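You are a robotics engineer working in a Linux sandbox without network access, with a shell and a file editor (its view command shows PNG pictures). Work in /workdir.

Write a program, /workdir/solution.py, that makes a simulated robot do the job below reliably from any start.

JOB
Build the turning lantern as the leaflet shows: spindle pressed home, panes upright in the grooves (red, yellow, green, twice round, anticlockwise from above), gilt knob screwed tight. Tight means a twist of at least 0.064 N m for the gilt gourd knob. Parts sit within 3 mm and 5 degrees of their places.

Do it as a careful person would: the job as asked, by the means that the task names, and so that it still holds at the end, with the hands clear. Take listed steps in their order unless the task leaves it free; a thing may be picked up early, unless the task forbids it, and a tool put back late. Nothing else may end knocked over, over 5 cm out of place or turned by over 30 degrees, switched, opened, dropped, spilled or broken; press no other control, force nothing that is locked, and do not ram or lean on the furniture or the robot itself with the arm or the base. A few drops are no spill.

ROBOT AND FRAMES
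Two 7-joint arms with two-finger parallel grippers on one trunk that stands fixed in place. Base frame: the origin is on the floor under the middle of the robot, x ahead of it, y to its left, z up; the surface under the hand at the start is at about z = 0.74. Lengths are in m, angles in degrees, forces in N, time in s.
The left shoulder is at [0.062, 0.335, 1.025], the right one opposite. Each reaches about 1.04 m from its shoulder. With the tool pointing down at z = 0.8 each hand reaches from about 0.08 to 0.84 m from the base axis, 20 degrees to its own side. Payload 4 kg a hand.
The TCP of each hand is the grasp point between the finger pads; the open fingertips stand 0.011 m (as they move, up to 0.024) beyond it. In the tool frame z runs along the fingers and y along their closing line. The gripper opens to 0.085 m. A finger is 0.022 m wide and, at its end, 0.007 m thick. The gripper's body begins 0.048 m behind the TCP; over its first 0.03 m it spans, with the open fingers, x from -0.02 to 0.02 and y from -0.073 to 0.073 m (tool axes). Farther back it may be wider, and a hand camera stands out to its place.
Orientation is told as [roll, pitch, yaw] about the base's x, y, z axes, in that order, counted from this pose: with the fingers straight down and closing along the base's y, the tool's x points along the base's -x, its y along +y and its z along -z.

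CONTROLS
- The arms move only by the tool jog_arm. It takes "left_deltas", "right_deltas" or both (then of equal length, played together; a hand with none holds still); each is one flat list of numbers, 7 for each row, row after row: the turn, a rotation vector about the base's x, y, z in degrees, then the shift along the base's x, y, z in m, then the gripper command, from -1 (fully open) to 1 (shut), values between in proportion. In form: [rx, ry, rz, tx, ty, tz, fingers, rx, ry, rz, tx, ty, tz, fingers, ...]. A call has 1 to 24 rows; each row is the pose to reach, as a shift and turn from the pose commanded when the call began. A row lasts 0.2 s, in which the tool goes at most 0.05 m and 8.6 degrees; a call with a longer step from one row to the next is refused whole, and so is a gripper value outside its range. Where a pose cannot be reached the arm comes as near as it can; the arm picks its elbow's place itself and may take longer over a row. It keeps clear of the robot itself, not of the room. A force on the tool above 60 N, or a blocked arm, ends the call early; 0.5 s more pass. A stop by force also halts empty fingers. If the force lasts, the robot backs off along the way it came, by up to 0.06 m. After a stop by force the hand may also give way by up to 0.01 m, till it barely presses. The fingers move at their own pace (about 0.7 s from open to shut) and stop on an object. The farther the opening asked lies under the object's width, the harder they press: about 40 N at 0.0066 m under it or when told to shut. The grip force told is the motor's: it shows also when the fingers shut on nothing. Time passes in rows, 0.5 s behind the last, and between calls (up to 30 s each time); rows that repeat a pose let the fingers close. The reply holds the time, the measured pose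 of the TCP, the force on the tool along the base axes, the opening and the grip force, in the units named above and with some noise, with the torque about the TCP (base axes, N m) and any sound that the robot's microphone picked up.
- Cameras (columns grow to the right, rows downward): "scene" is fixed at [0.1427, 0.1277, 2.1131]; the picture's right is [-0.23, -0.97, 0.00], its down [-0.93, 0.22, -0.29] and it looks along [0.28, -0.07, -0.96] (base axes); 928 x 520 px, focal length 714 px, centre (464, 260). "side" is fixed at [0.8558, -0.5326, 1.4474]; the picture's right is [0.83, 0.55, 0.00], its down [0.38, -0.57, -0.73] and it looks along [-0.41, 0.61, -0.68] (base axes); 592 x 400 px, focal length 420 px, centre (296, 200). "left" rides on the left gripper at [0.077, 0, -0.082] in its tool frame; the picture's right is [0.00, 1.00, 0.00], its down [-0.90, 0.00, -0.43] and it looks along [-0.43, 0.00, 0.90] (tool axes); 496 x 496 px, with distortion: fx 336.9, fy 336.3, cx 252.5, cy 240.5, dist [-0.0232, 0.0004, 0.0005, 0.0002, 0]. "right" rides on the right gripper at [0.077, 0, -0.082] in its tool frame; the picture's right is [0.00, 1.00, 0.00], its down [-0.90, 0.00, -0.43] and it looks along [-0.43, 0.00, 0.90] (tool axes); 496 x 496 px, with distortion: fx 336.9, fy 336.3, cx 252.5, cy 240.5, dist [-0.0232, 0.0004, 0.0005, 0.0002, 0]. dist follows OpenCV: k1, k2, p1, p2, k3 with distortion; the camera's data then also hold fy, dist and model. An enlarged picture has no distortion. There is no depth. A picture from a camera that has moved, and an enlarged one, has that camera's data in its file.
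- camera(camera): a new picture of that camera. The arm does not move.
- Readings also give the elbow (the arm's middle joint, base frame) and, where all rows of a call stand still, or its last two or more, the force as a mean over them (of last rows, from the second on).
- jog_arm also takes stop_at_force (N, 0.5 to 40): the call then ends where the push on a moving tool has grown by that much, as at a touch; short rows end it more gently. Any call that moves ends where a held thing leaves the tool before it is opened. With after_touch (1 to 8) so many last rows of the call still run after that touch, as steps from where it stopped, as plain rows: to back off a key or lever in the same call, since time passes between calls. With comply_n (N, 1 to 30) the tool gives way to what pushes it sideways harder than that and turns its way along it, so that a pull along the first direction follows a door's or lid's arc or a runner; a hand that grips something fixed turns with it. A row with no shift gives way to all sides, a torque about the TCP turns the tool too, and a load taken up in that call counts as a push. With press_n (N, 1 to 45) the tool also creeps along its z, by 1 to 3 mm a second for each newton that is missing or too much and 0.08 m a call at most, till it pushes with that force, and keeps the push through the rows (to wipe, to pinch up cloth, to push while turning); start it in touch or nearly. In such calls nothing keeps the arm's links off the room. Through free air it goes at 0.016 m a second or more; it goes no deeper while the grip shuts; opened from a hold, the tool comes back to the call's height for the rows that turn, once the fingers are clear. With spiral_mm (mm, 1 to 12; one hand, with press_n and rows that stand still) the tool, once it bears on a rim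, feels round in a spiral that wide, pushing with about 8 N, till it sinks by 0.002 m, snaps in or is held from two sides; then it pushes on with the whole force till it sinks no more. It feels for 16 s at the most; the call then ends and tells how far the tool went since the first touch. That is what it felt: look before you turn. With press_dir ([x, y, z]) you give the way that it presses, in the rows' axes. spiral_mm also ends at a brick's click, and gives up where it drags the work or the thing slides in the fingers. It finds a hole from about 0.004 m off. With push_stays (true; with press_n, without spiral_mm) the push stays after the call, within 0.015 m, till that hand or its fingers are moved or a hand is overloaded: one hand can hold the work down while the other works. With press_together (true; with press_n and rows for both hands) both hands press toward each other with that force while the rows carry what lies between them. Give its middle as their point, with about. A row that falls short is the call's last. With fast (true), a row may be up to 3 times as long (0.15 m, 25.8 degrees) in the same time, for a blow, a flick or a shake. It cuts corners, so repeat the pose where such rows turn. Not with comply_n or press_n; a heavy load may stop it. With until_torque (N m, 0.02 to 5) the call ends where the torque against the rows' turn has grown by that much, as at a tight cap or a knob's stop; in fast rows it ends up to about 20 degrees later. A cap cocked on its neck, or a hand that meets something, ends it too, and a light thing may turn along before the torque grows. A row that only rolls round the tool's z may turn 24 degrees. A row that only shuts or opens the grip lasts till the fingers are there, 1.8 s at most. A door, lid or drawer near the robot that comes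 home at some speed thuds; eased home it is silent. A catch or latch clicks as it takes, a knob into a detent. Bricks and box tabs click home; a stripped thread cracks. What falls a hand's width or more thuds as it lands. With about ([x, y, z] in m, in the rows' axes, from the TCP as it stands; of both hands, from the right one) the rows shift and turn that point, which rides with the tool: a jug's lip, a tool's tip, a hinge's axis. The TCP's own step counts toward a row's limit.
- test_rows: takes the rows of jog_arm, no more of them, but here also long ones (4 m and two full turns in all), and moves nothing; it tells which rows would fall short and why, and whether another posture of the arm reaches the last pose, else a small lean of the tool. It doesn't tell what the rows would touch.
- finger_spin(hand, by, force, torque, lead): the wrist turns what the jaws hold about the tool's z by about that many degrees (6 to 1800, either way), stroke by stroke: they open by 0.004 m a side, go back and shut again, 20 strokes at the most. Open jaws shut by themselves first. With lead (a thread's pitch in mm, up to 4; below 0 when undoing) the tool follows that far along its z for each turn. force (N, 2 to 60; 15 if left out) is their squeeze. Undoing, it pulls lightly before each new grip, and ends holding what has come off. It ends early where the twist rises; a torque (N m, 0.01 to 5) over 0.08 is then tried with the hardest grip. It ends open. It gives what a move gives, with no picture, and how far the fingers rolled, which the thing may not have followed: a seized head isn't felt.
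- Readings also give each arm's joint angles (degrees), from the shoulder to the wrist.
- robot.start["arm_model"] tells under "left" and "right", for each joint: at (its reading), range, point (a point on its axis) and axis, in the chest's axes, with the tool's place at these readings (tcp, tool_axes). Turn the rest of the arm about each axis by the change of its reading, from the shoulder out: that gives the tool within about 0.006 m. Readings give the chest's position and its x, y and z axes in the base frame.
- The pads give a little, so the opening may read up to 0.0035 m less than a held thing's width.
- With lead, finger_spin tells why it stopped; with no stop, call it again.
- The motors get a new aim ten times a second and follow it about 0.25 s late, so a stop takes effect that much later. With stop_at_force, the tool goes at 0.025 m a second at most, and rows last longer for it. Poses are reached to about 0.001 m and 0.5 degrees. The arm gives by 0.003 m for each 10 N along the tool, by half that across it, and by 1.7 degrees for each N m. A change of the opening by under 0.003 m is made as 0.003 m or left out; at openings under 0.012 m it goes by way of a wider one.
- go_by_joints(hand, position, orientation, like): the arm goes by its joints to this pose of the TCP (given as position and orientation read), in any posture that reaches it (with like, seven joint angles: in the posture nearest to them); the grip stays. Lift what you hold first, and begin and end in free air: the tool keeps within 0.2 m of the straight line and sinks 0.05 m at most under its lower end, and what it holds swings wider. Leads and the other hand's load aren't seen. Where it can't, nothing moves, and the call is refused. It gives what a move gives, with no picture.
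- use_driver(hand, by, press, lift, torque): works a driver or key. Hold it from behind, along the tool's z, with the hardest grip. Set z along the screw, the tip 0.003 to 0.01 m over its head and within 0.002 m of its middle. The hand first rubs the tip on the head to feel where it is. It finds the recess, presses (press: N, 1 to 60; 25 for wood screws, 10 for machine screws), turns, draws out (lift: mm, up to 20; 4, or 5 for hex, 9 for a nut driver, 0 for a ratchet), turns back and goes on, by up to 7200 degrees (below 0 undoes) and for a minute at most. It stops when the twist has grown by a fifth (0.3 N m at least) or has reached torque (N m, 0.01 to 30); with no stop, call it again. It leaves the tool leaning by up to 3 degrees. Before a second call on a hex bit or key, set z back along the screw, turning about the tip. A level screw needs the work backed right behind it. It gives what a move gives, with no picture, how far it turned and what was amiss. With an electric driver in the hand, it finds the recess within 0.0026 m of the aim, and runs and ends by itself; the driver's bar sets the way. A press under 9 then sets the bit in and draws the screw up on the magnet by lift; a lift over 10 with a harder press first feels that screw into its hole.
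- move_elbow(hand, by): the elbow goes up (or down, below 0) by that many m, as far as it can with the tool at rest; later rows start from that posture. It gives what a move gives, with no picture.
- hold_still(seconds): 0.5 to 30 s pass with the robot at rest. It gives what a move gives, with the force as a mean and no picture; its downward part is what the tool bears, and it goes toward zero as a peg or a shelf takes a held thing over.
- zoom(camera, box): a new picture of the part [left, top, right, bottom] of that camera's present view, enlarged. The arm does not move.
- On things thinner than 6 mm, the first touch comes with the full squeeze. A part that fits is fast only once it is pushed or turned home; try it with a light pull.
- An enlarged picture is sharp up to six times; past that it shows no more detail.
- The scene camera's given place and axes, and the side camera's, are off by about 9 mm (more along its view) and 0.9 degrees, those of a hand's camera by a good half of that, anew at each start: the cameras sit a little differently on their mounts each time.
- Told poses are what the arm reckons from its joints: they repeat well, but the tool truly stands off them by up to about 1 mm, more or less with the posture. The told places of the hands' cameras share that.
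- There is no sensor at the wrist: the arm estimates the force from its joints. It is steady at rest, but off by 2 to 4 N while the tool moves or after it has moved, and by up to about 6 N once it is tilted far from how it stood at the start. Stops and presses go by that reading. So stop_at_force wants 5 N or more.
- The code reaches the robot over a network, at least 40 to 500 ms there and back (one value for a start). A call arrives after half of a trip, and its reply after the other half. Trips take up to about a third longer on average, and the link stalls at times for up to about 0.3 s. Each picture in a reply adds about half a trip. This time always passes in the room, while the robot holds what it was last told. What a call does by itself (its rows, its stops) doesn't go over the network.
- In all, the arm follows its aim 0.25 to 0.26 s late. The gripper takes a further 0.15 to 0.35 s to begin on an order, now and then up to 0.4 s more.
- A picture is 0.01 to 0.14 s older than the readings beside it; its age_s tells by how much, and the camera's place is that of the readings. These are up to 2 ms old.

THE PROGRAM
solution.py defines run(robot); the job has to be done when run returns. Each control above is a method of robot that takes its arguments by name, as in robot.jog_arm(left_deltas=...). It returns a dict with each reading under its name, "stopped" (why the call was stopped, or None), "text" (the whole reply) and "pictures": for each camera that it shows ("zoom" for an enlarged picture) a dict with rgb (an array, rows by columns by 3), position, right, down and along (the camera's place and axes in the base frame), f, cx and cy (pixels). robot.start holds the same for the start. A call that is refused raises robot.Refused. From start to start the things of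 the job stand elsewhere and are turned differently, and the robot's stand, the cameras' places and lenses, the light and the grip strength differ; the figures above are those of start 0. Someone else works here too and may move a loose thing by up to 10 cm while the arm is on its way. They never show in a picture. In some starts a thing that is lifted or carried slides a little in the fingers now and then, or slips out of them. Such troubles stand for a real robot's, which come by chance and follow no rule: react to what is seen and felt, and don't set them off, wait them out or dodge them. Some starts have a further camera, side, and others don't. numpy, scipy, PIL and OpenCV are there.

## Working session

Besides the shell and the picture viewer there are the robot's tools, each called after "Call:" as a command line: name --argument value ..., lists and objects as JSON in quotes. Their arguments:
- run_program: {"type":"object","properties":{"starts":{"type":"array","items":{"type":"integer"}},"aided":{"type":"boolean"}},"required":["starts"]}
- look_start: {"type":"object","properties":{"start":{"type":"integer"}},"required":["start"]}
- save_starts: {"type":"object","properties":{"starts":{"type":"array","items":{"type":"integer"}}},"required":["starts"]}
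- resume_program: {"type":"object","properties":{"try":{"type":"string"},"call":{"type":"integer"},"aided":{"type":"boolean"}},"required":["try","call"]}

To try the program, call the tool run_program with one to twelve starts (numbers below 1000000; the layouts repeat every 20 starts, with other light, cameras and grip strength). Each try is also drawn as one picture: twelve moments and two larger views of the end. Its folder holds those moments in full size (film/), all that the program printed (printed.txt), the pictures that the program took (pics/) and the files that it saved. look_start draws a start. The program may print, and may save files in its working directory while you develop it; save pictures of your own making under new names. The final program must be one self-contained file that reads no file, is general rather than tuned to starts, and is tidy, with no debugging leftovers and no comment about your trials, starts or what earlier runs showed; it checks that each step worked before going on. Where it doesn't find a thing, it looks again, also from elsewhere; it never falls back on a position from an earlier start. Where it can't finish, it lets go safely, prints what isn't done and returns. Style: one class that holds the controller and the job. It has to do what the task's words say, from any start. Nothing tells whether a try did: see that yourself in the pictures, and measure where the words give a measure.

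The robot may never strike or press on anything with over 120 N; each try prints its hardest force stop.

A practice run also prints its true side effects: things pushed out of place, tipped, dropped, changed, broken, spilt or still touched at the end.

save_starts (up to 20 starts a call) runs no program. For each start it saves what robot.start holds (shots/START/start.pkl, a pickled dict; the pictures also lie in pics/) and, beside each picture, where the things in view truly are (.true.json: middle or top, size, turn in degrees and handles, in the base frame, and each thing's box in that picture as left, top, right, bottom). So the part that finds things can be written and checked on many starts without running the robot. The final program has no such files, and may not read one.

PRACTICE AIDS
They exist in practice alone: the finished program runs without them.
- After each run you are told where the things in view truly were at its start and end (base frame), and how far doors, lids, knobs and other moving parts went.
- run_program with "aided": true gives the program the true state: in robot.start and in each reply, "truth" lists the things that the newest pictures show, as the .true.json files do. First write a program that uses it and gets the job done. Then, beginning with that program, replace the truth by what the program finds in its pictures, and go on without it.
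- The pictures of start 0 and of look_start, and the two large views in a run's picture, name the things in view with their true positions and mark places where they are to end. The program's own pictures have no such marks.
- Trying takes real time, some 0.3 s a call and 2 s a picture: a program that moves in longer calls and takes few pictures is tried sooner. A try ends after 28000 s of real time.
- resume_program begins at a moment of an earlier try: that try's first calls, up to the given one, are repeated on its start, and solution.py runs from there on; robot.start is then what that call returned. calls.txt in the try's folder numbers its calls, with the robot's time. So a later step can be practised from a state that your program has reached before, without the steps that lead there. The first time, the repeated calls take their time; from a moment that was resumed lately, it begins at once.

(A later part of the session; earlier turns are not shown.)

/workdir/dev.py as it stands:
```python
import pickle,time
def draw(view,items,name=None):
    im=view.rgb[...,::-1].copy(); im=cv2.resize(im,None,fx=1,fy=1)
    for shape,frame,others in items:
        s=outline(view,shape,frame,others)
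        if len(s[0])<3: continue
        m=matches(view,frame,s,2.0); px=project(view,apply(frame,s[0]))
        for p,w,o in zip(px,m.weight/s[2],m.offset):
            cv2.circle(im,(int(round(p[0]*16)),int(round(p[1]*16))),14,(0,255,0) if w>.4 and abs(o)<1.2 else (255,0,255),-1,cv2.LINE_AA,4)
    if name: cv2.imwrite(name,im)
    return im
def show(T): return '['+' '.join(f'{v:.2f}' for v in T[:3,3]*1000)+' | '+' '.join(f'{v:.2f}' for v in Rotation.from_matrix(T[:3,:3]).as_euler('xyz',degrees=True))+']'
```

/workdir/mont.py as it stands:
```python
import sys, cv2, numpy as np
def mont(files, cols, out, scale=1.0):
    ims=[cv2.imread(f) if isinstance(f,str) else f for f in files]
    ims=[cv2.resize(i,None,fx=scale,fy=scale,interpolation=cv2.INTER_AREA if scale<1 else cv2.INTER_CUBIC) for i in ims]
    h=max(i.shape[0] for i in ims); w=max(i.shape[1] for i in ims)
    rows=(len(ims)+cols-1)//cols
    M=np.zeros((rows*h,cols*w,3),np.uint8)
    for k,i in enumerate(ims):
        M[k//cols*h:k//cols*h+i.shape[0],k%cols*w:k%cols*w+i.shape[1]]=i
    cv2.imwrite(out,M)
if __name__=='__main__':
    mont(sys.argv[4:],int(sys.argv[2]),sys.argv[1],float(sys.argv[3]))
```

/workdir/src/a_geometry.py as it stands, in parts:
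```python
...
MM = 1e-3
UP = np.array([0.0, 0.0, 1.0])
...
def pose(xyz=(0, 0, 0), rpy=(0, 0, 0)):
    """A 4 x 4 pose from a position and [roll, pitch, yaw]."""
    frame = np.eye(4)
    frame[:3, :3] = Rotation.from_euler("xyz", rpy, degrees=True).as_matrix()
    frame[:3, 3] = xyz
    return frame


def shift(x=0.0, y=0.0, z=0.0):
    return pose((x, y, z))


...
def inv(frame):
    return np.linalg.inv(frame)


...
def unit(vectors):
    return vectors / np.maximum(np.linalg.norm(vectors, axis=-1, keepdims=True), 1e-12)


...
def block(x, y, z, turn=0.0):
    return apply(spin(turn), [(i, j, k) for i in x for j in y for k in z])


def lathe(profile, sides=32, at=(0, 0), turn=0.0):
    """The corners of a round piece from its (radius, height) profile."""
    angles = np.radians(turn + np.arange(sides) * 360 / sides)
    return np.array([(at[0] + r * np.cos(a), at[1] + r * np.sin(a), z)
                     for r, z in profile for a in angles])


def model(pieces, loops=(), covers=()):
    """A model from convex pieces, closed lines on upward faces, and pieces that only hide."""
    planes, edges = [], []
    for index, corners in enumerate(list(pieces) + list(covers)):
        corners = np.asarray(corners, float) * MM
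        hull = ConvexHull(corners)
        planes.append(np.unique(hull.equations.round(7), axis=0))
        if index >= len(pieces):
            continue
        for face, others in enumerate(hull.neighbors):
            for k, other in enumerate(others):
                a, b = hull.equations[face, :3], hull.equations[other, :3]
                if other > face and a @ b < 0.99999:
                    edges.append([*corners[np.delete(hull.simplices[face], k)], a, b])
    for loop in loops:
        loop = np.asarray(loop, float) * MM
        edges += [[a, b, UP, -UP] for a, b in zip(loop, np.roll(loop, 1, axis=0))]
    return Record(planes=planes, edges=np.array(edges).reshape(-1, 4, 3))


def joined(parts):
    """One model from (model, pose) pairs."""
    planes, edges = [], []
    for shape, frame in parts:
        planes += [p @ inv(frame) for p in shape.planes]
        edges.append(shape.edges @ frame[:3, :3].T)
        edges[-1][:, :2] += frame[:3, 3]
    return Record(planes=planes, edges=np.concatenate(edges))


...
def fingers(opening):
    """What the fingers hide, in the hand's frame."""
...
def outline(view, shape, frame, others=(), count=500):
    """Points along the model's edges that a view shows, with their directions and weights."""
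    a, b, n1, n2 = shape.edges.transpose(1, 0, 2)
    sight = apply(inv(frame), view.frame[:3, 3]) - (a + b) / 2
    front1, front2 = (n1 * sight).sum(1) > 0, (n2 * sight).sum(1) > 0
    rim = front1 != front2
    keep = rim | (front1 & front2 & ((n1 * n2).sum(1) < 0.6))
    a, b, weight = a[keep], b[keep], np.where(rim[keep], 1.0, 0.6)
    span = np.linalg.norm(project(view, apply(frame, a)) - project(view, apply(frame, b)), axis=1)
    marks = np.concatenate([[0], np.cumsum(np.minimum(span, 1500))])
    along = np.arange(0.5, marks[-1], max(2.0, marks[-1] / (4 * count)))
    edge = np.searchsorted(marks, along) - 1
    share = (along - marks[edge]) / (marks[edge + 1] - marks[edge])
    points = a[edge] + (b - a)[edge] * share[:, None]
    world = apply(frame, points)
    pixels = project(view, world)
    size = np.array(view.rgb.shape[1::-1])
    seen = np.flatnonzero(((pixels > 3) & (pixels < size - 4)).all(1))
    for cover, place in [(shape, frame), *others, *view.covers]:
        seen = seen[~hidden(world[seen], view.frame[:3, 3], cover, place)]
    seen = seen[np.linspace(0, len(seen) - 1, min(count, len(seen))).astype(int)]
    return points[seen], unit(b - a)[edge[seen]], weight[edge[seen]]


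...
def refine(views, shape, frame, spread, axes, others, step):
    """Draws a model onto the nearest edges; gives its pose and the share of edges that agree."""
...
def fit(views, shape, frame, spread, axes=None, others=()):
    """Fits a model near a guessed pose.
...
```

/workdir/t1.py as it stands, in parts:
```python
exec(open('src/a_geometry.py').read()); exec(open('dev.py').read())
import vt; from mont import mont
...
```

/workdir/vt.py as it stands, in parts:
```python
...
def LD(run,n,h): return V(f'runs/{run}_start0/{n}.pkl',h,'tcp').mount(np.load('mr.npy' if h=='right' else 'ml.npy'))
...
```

View /workdir/start0/pics/000_scene.png

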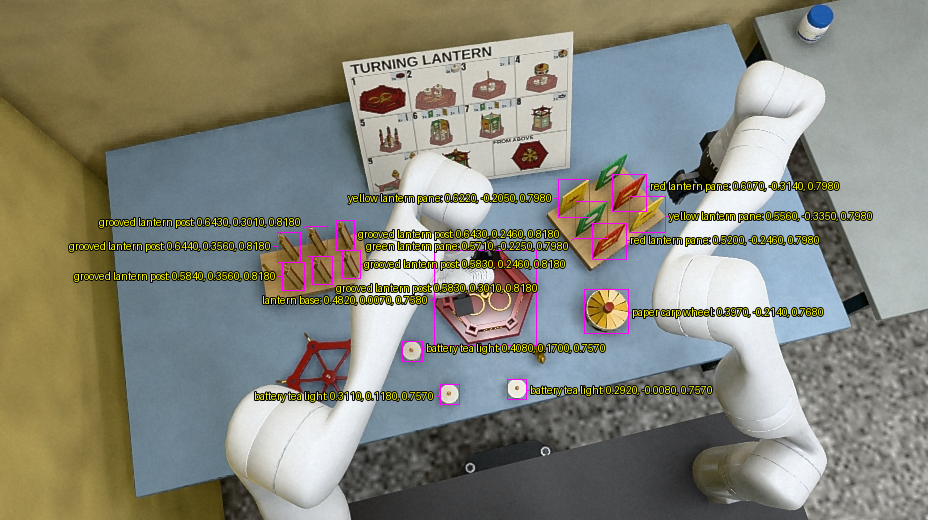

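```bash
cd /workdir; ls runs/00*/ | head -150; python3 mont.py v/a.png 3 1.0 runs/004_start0/{pre,grip,held0,held1,pside0,pside1}.png; python3 mont.py v/b.png 3 1.0 runs/004_start0/{pfoot0,pfoot1,pfoot2,ptop0,ptop1,ptop2}.png
```

```text
runs/002_start0/:
calls.txt
film
film.png
pics
printed.txt
solution.py

runs/003_start0/:
base0.pkl
base0.png
base1.pkl
base1.png
base2.pkl
base2.png
base3.pkl
base3.png
base4.pkl
base4.png
base5.pkl
base5.png
base6.pkl
base6.png
calls.txt
film
film.png
hub0.pkl
hub0.png
hub1.pkl
hub1.png
hub2.pkl
hub2.png
hub3.pkl
hub3.png
pics
post0.pkl
post0.png
post1.pkl
post1.png
post2.pkl
post2.png
post3.pkl
post3.png
post4.pkl
post4.png
posts0.pkl
posts0.png
posts1.pkl
posts1.png
posts2.pkl
posts2.png
posts3.pkl
posts3.png
posts4.pkl
posts4.png
printed.txt
ring0.pkl
ring0.png
ring1.pkl
ring1.png
ring2.pkl
ring2.png
ring3.pkl
ring3.png
ring4.pkl
ring4.png
ring5.pkl
ring5.png
ring6.pkl
ring6.png
roof0.pkl
roof0.png
roof1.pkl
roof1.png
roof2.pkl
roof2.png
roof3.pkl
roof3.png
solution.py

runs/004_start0/:
calls.txt
film
film.png
grip.pkl
grip.png
held0.pkl
held0.png
held1.pkl
held1.png
knob0.pkl
knob0.png
knob1.pkl
knob1.png
knob2.pkl
knob2.png
pane0.pkl
pane0.png
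pane1.pkl
pane1.png
pane2.pkl
pane2.png
pfoot0.pkl
pfoot0.png
pfoot1.pkl
pfoot1.png
pfoot2.pkl
pfoot2.png
pics
pre.pkl
pre.png
printed.txt
pside0.pkl
pside0.png
pside1.pkl
pside1.png
pside2.pkl
pside2.png
ptop0.pkl
ptop0.png
ptop1.pkl
ptop1.png
ptop2.pkl
ptop2.png
ring0.pkl
ring0.png
ring1.pkl
ring1.png
ring2.pkl
ring2.png
ring3.pkl
ring3.png
ring4.pkl
ring4.png
ring5.pkl
ring5.png
ring6.pkl
ring6.png
ring7.pkl
ring7.png
solution.py
spin0.pkl
spin0.png
spin1.pkl
spin1.png
spin2.pkl
spin2.png
tea0.pkl
tea0.png
tea1.pkl
```

View /workdir/v/a.png

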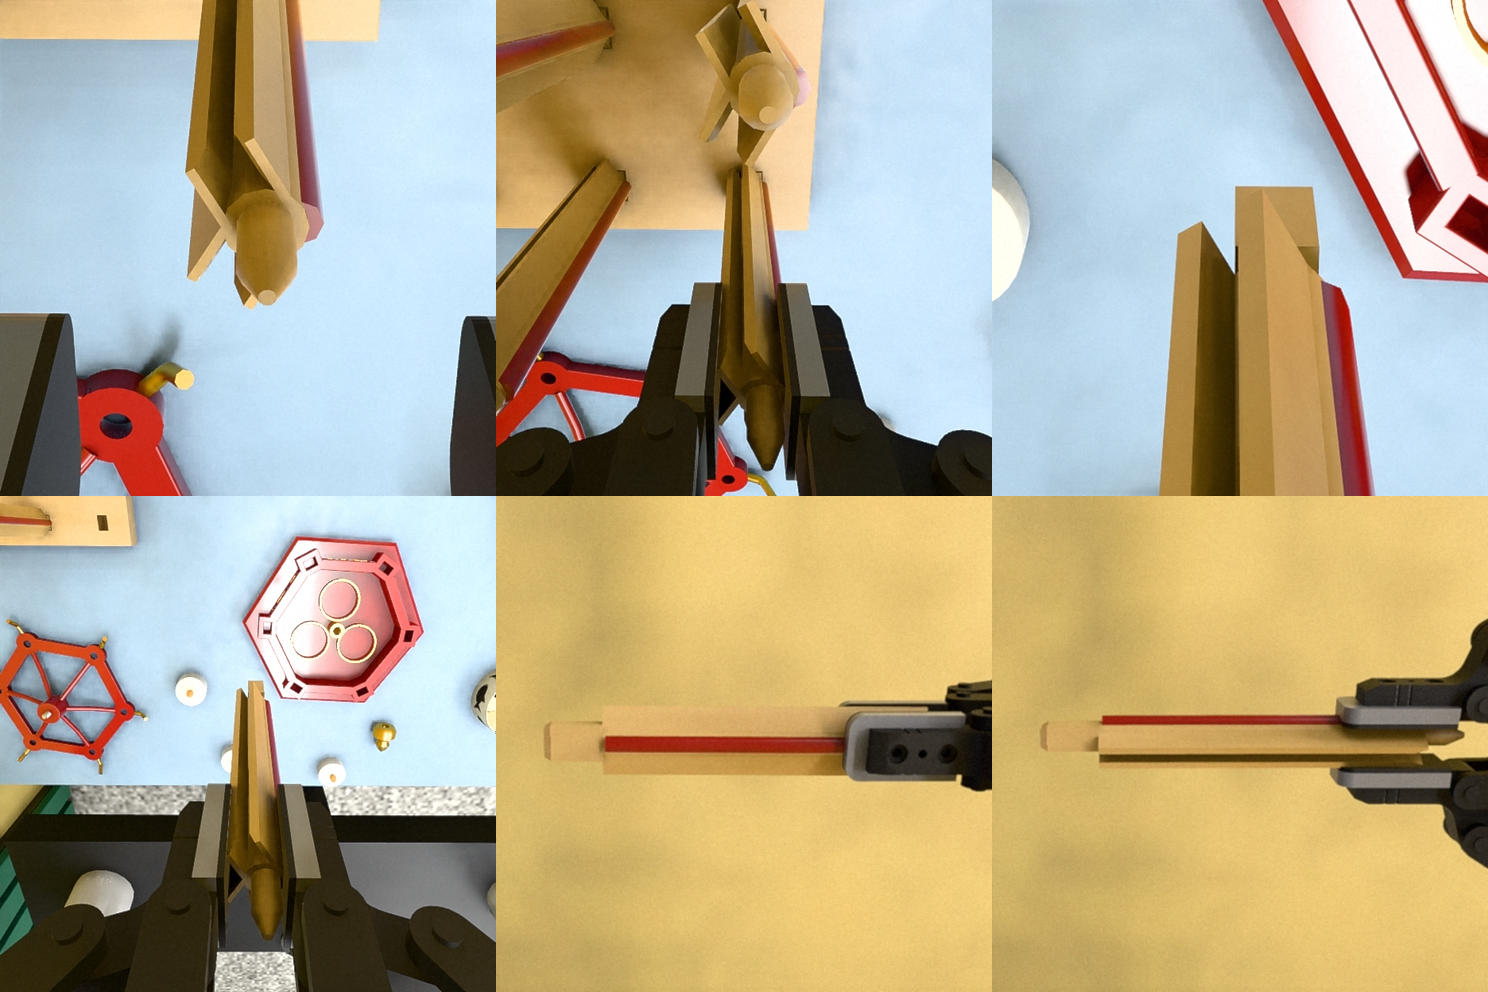

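View /workdir/v/b.png

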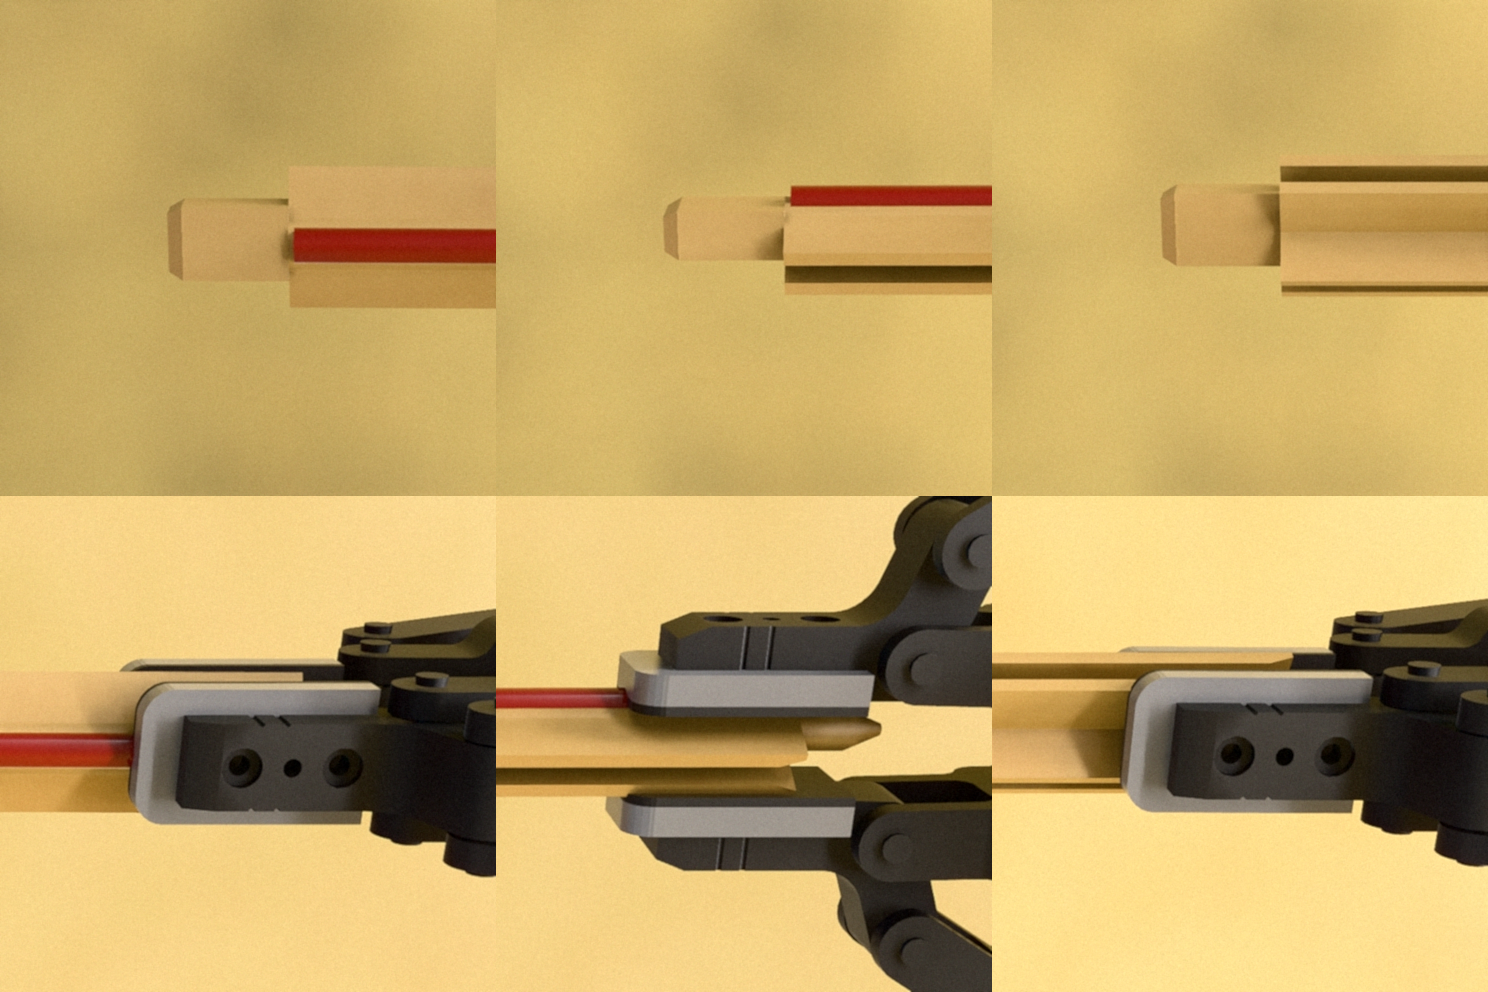

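```bash
cd /workdir; python3 - <<'E'
import re
s=open('src/a_geometry.py').read()
old=s[s.index('def model(pieces'):s.index('def joined')]
new='''def model(pieces, loops=(), covers=()):
    """A model from convex pieces, closed lines on upward faces, and pieces that only hide."""
    hulls = [ConvexHull(np.asarray(corners, float) * MM) for corners in list(pieces) + list(covers)]
    planes = [np.unique(hull.equations.round(7), axis=0) for hull in hulls]
    edges = np.array([[*hull.points[np.delete(hull.simplices[face], k)],
                       hull.equations[face, :3], hull.equations[other, :3]]
                      for hull in hulls[:len(pieces)] for face, others in enumerate(hull.neighbors)
                      for k, other in enumerate(others) if other > face]).reshape(-1, 4, 3)
    a, b, n1, n2 = edges.transpose(1, 0, 2)
    keep = (n1 * n2).sum(1) < 0.99999
    for out, back in ((n1, n2), (n2, n1)):
        inward = -unit(back - out * (out * back).sum(1, keepdims=True))
        beside = (a + b) / 2 + 0.05 * MM * (out + inward)
        for piece in planes:
            keep &= (beside @ piece[:, :3].T + piece[:, 3]).max(1) > 0
    lines = [[a, b, UP, -UP] for loop in loops
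             for a, b in zip(np.asarray(loop) * MM, np.roll(loop, 1, axis=0) * MM)]
    return Record(planes=planes, edges=np.concatenate([edges[keep], np.reshape(lines, (-1, 4, 3))]))


'''
s=s.replace(old,new).replace("(n1 * n2).sum(1) < 0.6))","(n1 * n2).sum(1) < 0.75))")
open('src/a_geometry.py','w').write(s)
E
cat > t2.py <<'E'
exec(open('src/a_geometry.py').read()); exec(open('dev.py').read())
import vt,sys; from mont import mont
def W(run,n,h):
    v=vt.LD(run,n,h); F=np.eye(4); F[:3,:3]=v.R; F[:3,3]=v.p; H=pose(v.r[h+'_position'],v.r[h+'_orientation'])
    o='left' if h=='right' else 'right'; H2=pose(v.r[o+'_position'],v.r[o+'_orientation'])
    return Record(rgb=v.rgb,frame=F,f=v.f,centre=v.c0,cache={},covers=[(fingers(v.r[h+'_opening']),H),(fingers(v.r[o+'_opening']),H2)],hand=H,other=H2)
P0=dict(tx=4,ty=6,ch=1.3,chh=2.3,th=20,core=5.05,bx=4,br=3,b0=21,b1=132.5,pr=3.5,pc=139,pt=145,ptr=1.1,g=1.85,w=3.85,e=10.75,fz=125,top=133,lg=3.35,lw=4.55,ctop=133)
def post(P):
    p=Record(**P)
    pieces=[np.vstack([block((p.ch-p.tx,p.tx-p.ch),(p.ch-p.ty,p.ty-p.ch),(0,)),block((-p.tx,p.tx),(-p.ty,p.ty),(p.chh,p.th))]),
      lathe([(p.core,p.th),(p.core,p.ctop)],12),lathe([(p.br,p.b0),(p.br,p.b1)],16,(p.bx,0)),lathe([(p.pr,p.ctop),(p.pr,p.pc),(p.ptr,p.pt)],16)]
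    for g in (120,-120):
        for s in (1,-1):
            wall,lip=(p.g*s,p.w*s),(p.lg*s,p.lw*s)
            pieces.append(block((2,p.e),wall,(p.th,p.fz),g)); pieces.append(np.vstack([block((2,p.e),wall,(p.fz,),g),block((2,p.e),lip,(p.top,),g)]))
    return model(pieces)
if __name__=='__main__':
    M=post(P0); ims=[]
    def T(v,guess,spread,axes=None,ref=np.eye(4)):
        f=fit([v],M,guess,spread,axes); print(show(inv(ref)@f.pose),'sup %.2f'%f.support,f.shown); ims.append(draw(v,[(M,f.pose,())])); return f
    for k in range(5): T(W('003','post%d'%k,'left'),pose((.583,.246,.746),(0,0,-90)),(3,3,1,1,1,3),pose((.583,.246,.87)))
    T(W('004','pre','left'),pose((.582,.246,.746),(0,0,-90)),(4,4,2,1,1,5),pose((.582,.246,.87)))
    for n in ('held0','held1'):
        v=W('004',n,'left'); T(v,v.hand@pose((0,.0022,-.126),(0,0,90)),(3,1,3,1,2,2),v.hand,v.hand)
    for n in ('pfoot','ptop'):
      for k in range(3):
        v=W('004',n+str(k),'right'); T(v,v.other@pose((0,.0022,-.126),(0,0,90)),(3,3,3,1,1,2),v.other,v.other)
    mont(ims[:8],4,'v/a.png',1); mont(ims[8:],3,'v/b.png',1)
E
python3 t2.py
```

```text
[584.10 244.41 746.27 | 0.21 0.22 -90.45] sup 0.48 500
[583.65 243.09 746.14 | 0.12 0.14 -90.30] sup 0.47 500
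[582.83 244.97 746.04 | 0.27 0.37 -90.03] sup 0.48 500
[583.48 245.71 746.07 | -0.53 0.65 -90.17] sup 0.48 500
[583.23 248.21 746.71 | -0.04 0.86 -90.39] sup 0.58 500
[584.16 245.05 745.11 | -0.30 0.35 -90.95] sup 0.50 500
[-0.26 1.48 -125.12 | -0.27 0.42 91.18] sup 0.54 449
[0.54 0.97 -127.56 | -1.02 0.61 89.89] sup 0.64 500
[0.84 3.03 -126.34 | -0.03 -0.14 89.68] sup 0.45 500
[-0.66 2.30 -126.64 | -0.01 -0.07 90.45] sup 0.59 482
[-1.01 -1.50 -126.21 | 0.07 0.29 88.22] sup 0.59 500
[-0.70 6.54 -128.15 | 0.76 -0.34 88.11] sup 0.45 268
[-1.16 2.30 -126.95 | 0.06 0.10 90.48] sup 0.58 498
[-0.57 5.76 -126.66 | 0.71 -0.24 89.20] sup 0.50 338
```

View /workdir/v/a.png

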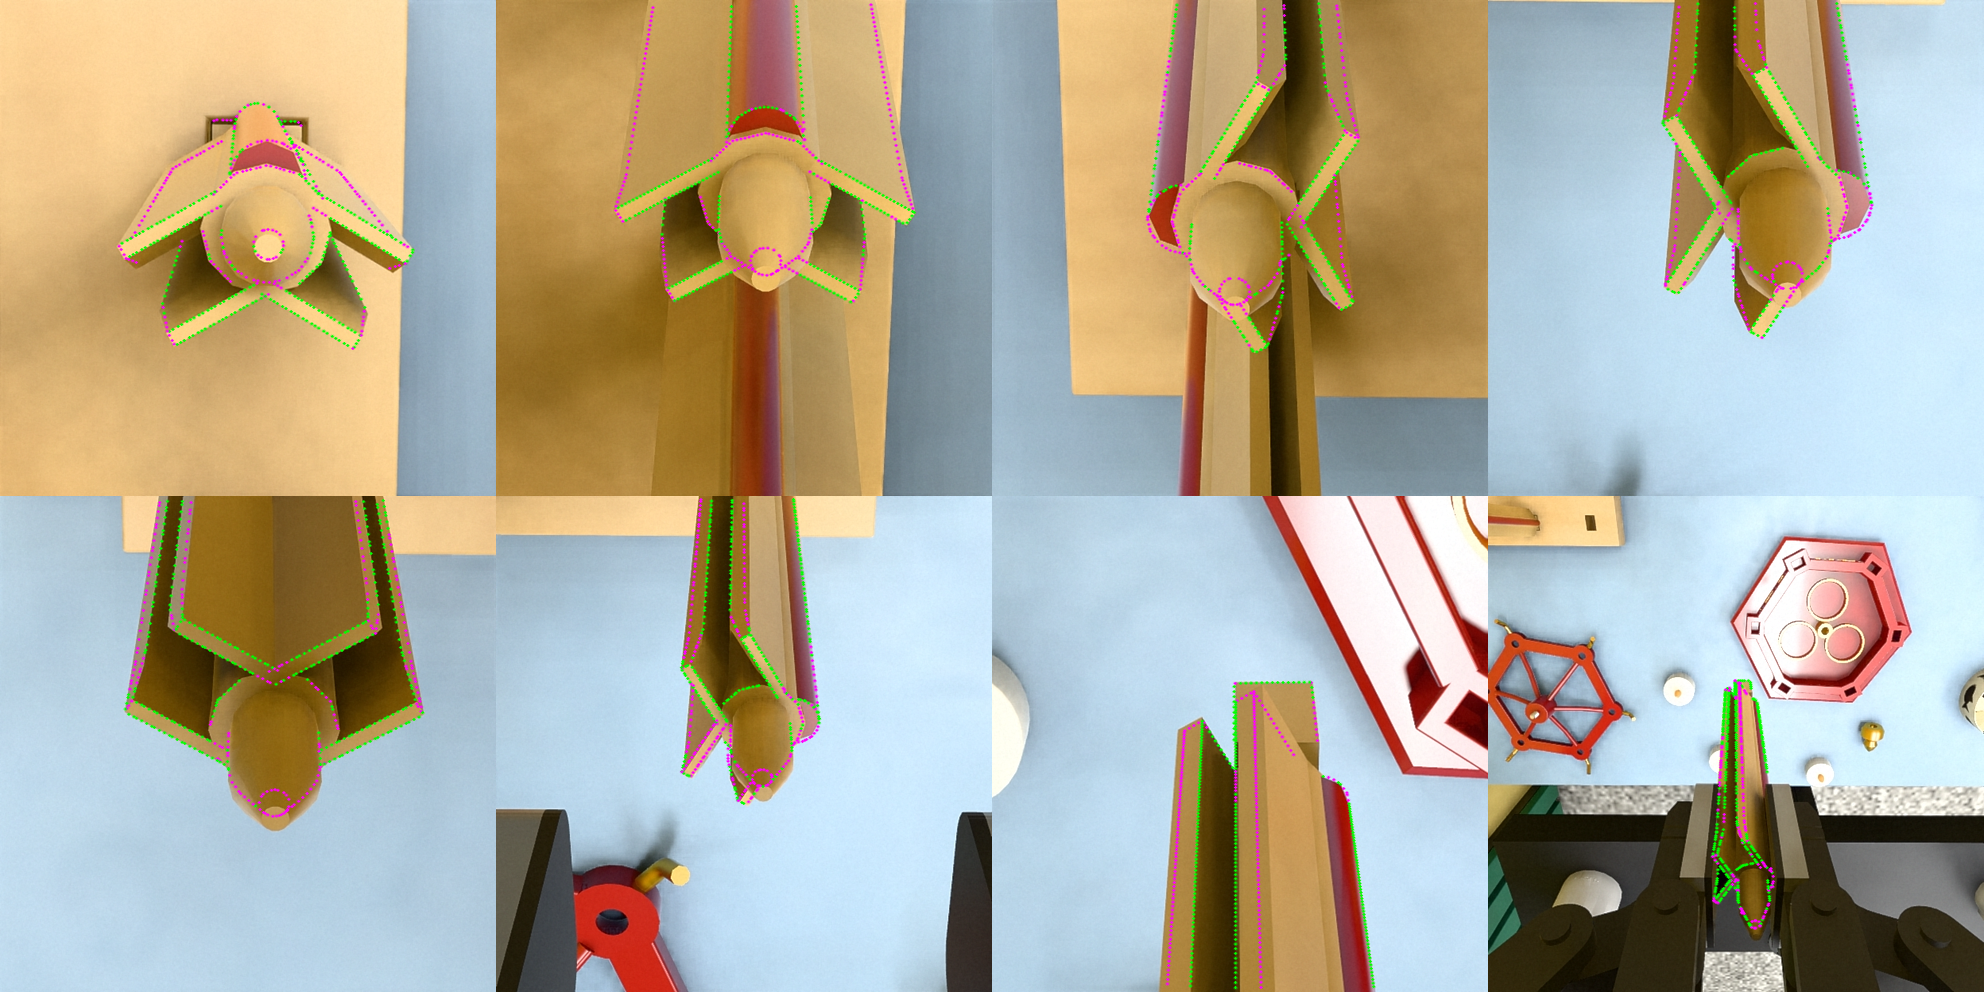

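```bash
cd /workdir; cat > t3.py <<'E'
exec(open('t2.py').read().split("if __name__")[0])
P=dict(P0,w=4.55,pt=147,pc=141,ptr=1.0)
def post2(P): return post(dict(P,lw=P['w']))
M=post2(P); D=[]
def T(vs,guess,spread,axes):
    f=fit(vs,M,guess,spread,axes); D.append([vs,f.pose]); print(show(f.pose),'%.2f'%f.support)
for k in range(5): T([W('003','post%d'%k,'left')],pose((.583,.246,.746),(0,0,-90)),(3,3,1,1,1,3),pose((.583,.246,.87)))
T([W('004','pre','left')],pose((.582,.246,.746),(0,0,-90)),(4,4,2,1,1,5),pose((.582,.246,.87)))
vs=[W('004',n,'left') for n in ('held1','held0')]; v=vs[0]; T(vs,v.hand@pose((0,.0022,-.126),(0,0,90)),(3,1,3,1,2,2),v.hand)
for k in range(3):
    vs=[W('004',n+str(k),'right') for n in ('pfoot','ptop','pside')]; v=vs[0]; T(vs,v.other@pose((0,.0022,-.126),(0,0,90)),(3,3,3,1,1,2),v.other)
sp=np.array([.003]*3+[1,1,2])
def score(P,upd=False):
    M=post2(P); s=0
    for d in D:
        f=refine(d[0],M,d[1],sp,d[1]@shift(0,0,.1),(),np.zeros(6)); s+=f.support
        if upd: d[1]=f.pose
    return s/len(D)
best=score(P,True)
for sweep,scale in enumerate((2,1,.5)):
    for k,st in dict(w=.1,g=.1,e=.15,lg=.1,fz=1,core=.1,bx=.2,br=.15,b0=.5,b1=.4,pr=.08,pc=.6,pt=.4,ptr=.1,th=.3,top=.3,ctop=.3,tx=.08,ty=.08,ch=.15,chh=.3).items():
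        for sg in (1,-1):
            moved=False
            while True:
                Q=dict(P); Q[k]+=sg*st*scale; s=score(Q)
                if s<=best+2e-4: break
                P=Q; best=score(P,True); moved=True
            if moved: break
    print(best,{k:round(v,2) for k,v in P.items()},flush=True)
    pickle.dump((P,[d[1] for d in D]),open('post_fit.pkl','wb'))
M=post2(P); ims=[]
for i,(vs,T_) in enumerate(D):
    print(show(T_ if i<6 else inv(vs[0].hand if i==6 else vs[0].other)@T_))
    ims+=[draw(v,[(M,T_,())]) for v in vs]
mont(ims[:8],4,'v/a.png',1); mont(ims[8:],3,'v/b.png',1)
E
time timeout 560 python3 t3.py
```

```text
[584.10 244.28 746.43 | 0.19 0.16 -90.31] 0.61
[583.77 241.94 746.59 | 0.17 -0.28 -90.32] 0.64
[582.45 244.17 746.11 | 0.14 0.03 -90.30] 0.62
[582.96 245.32 745.97 | -0.73 0.48 -90.15] 0.62
[583.07 247.57 746.61 | -0.12 0.61 -90.27] 0.77
[582.89 244.86 744.76 | -0.73 0.30 -90.40] 0.68
[499.03 98.36 993.66 | -1.37 0.30 -89.10] 0.69
[498.79 94.71 993.69 | -0.33 0.24 -93.13] 0.61
[498.03 98.63 993.58 | 0.11 -0.05 -179.78] 0.71
[496.76 95.84 993.67 | 0.22 0.39 89.60] 0.74
0.7173093615904583 {'tx': 3.84, 'ty': 6, 'ch': 1.3, 'chh': 2.3, 'th': 20.6, 'core': 5.25, 'bx': 3.6, 'br': 3, 'b0': 19.0, 'b1': 131.7, 'pr': 3.5, 'pc': 141, 'pt': 147.8, 'ptr': 1.0, 'g': 1.85, 'w': 4.55, 'e': 10.75, 'fz': 129, 'top': 133, 'lg': 3.35, 'lw': 4.55, 'ctop': 133}
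0.7625233392353574 {'tx': 4.0, 'ty': 6.08, 'ch': 1.3, 'chh': 2.3, 'th': 19.7, 'core': 5.15, 'bx': 3.6, 'br': 3, 'b0': 19.0, 'b1': 131.7, 'pr': 3.5, 'pc': 141.6, 'pt': 147.8, 'ptr': 1.0, 'g': 1.85, 'w': 4.55, 'e': 10.9, 'fz': 129, 'top': 133, 'lg': 3.35, 'lw': 4.55, 'ctop': 133}
0.7641316447713119 {'tx': 4.0, 'ty': 6.04, 'ch': 1.3, 'chh': 2.3, 'th': 19.7, 'core': 5.15, 'bx': 3.6, 'br': 3, 'b0': 19.25, 'b1': 131.7, 'pr': 3.5, 'pc': 141.6, 'pt': 147.8, 'ptr': 1.0, 'g': 1.85, 'w': 4.55, 'e': 10.9, 'fz': 129, 'top': 133, 'lg': 3.35, 'lw': 4.55, 'ctop': 133}
[584.09 244.32 745.72 | 0.19 0.16 -90.23]
[583.77 242.87 745.77 | 0.16 -0.03 -90.25]
[582.33 243.95 745.64 | -0.00 -0.06 -90.25]
[584.80 244.72 745.78 | 0.10 0.24 -90.16]
[583.11 245.77 745.45 | -0.11 0.07 -90.29]
[585.02 244.40 745.06 | 0.11 0.13 -90.28]
[0.67 1.51 -127.47 | -1.13 0.50 91.36]
[1.32 4.81 -126.12 | -0.55 -0.65 87.67]
[-6.76 3.76 -125.93 | -1.42 0.45 90.25]
[-1.19 -2.10 -126.00 | -0.13 0.55 90.04]
real	0m48.268s
user	0m49.066s
sys	0m0.408s
```

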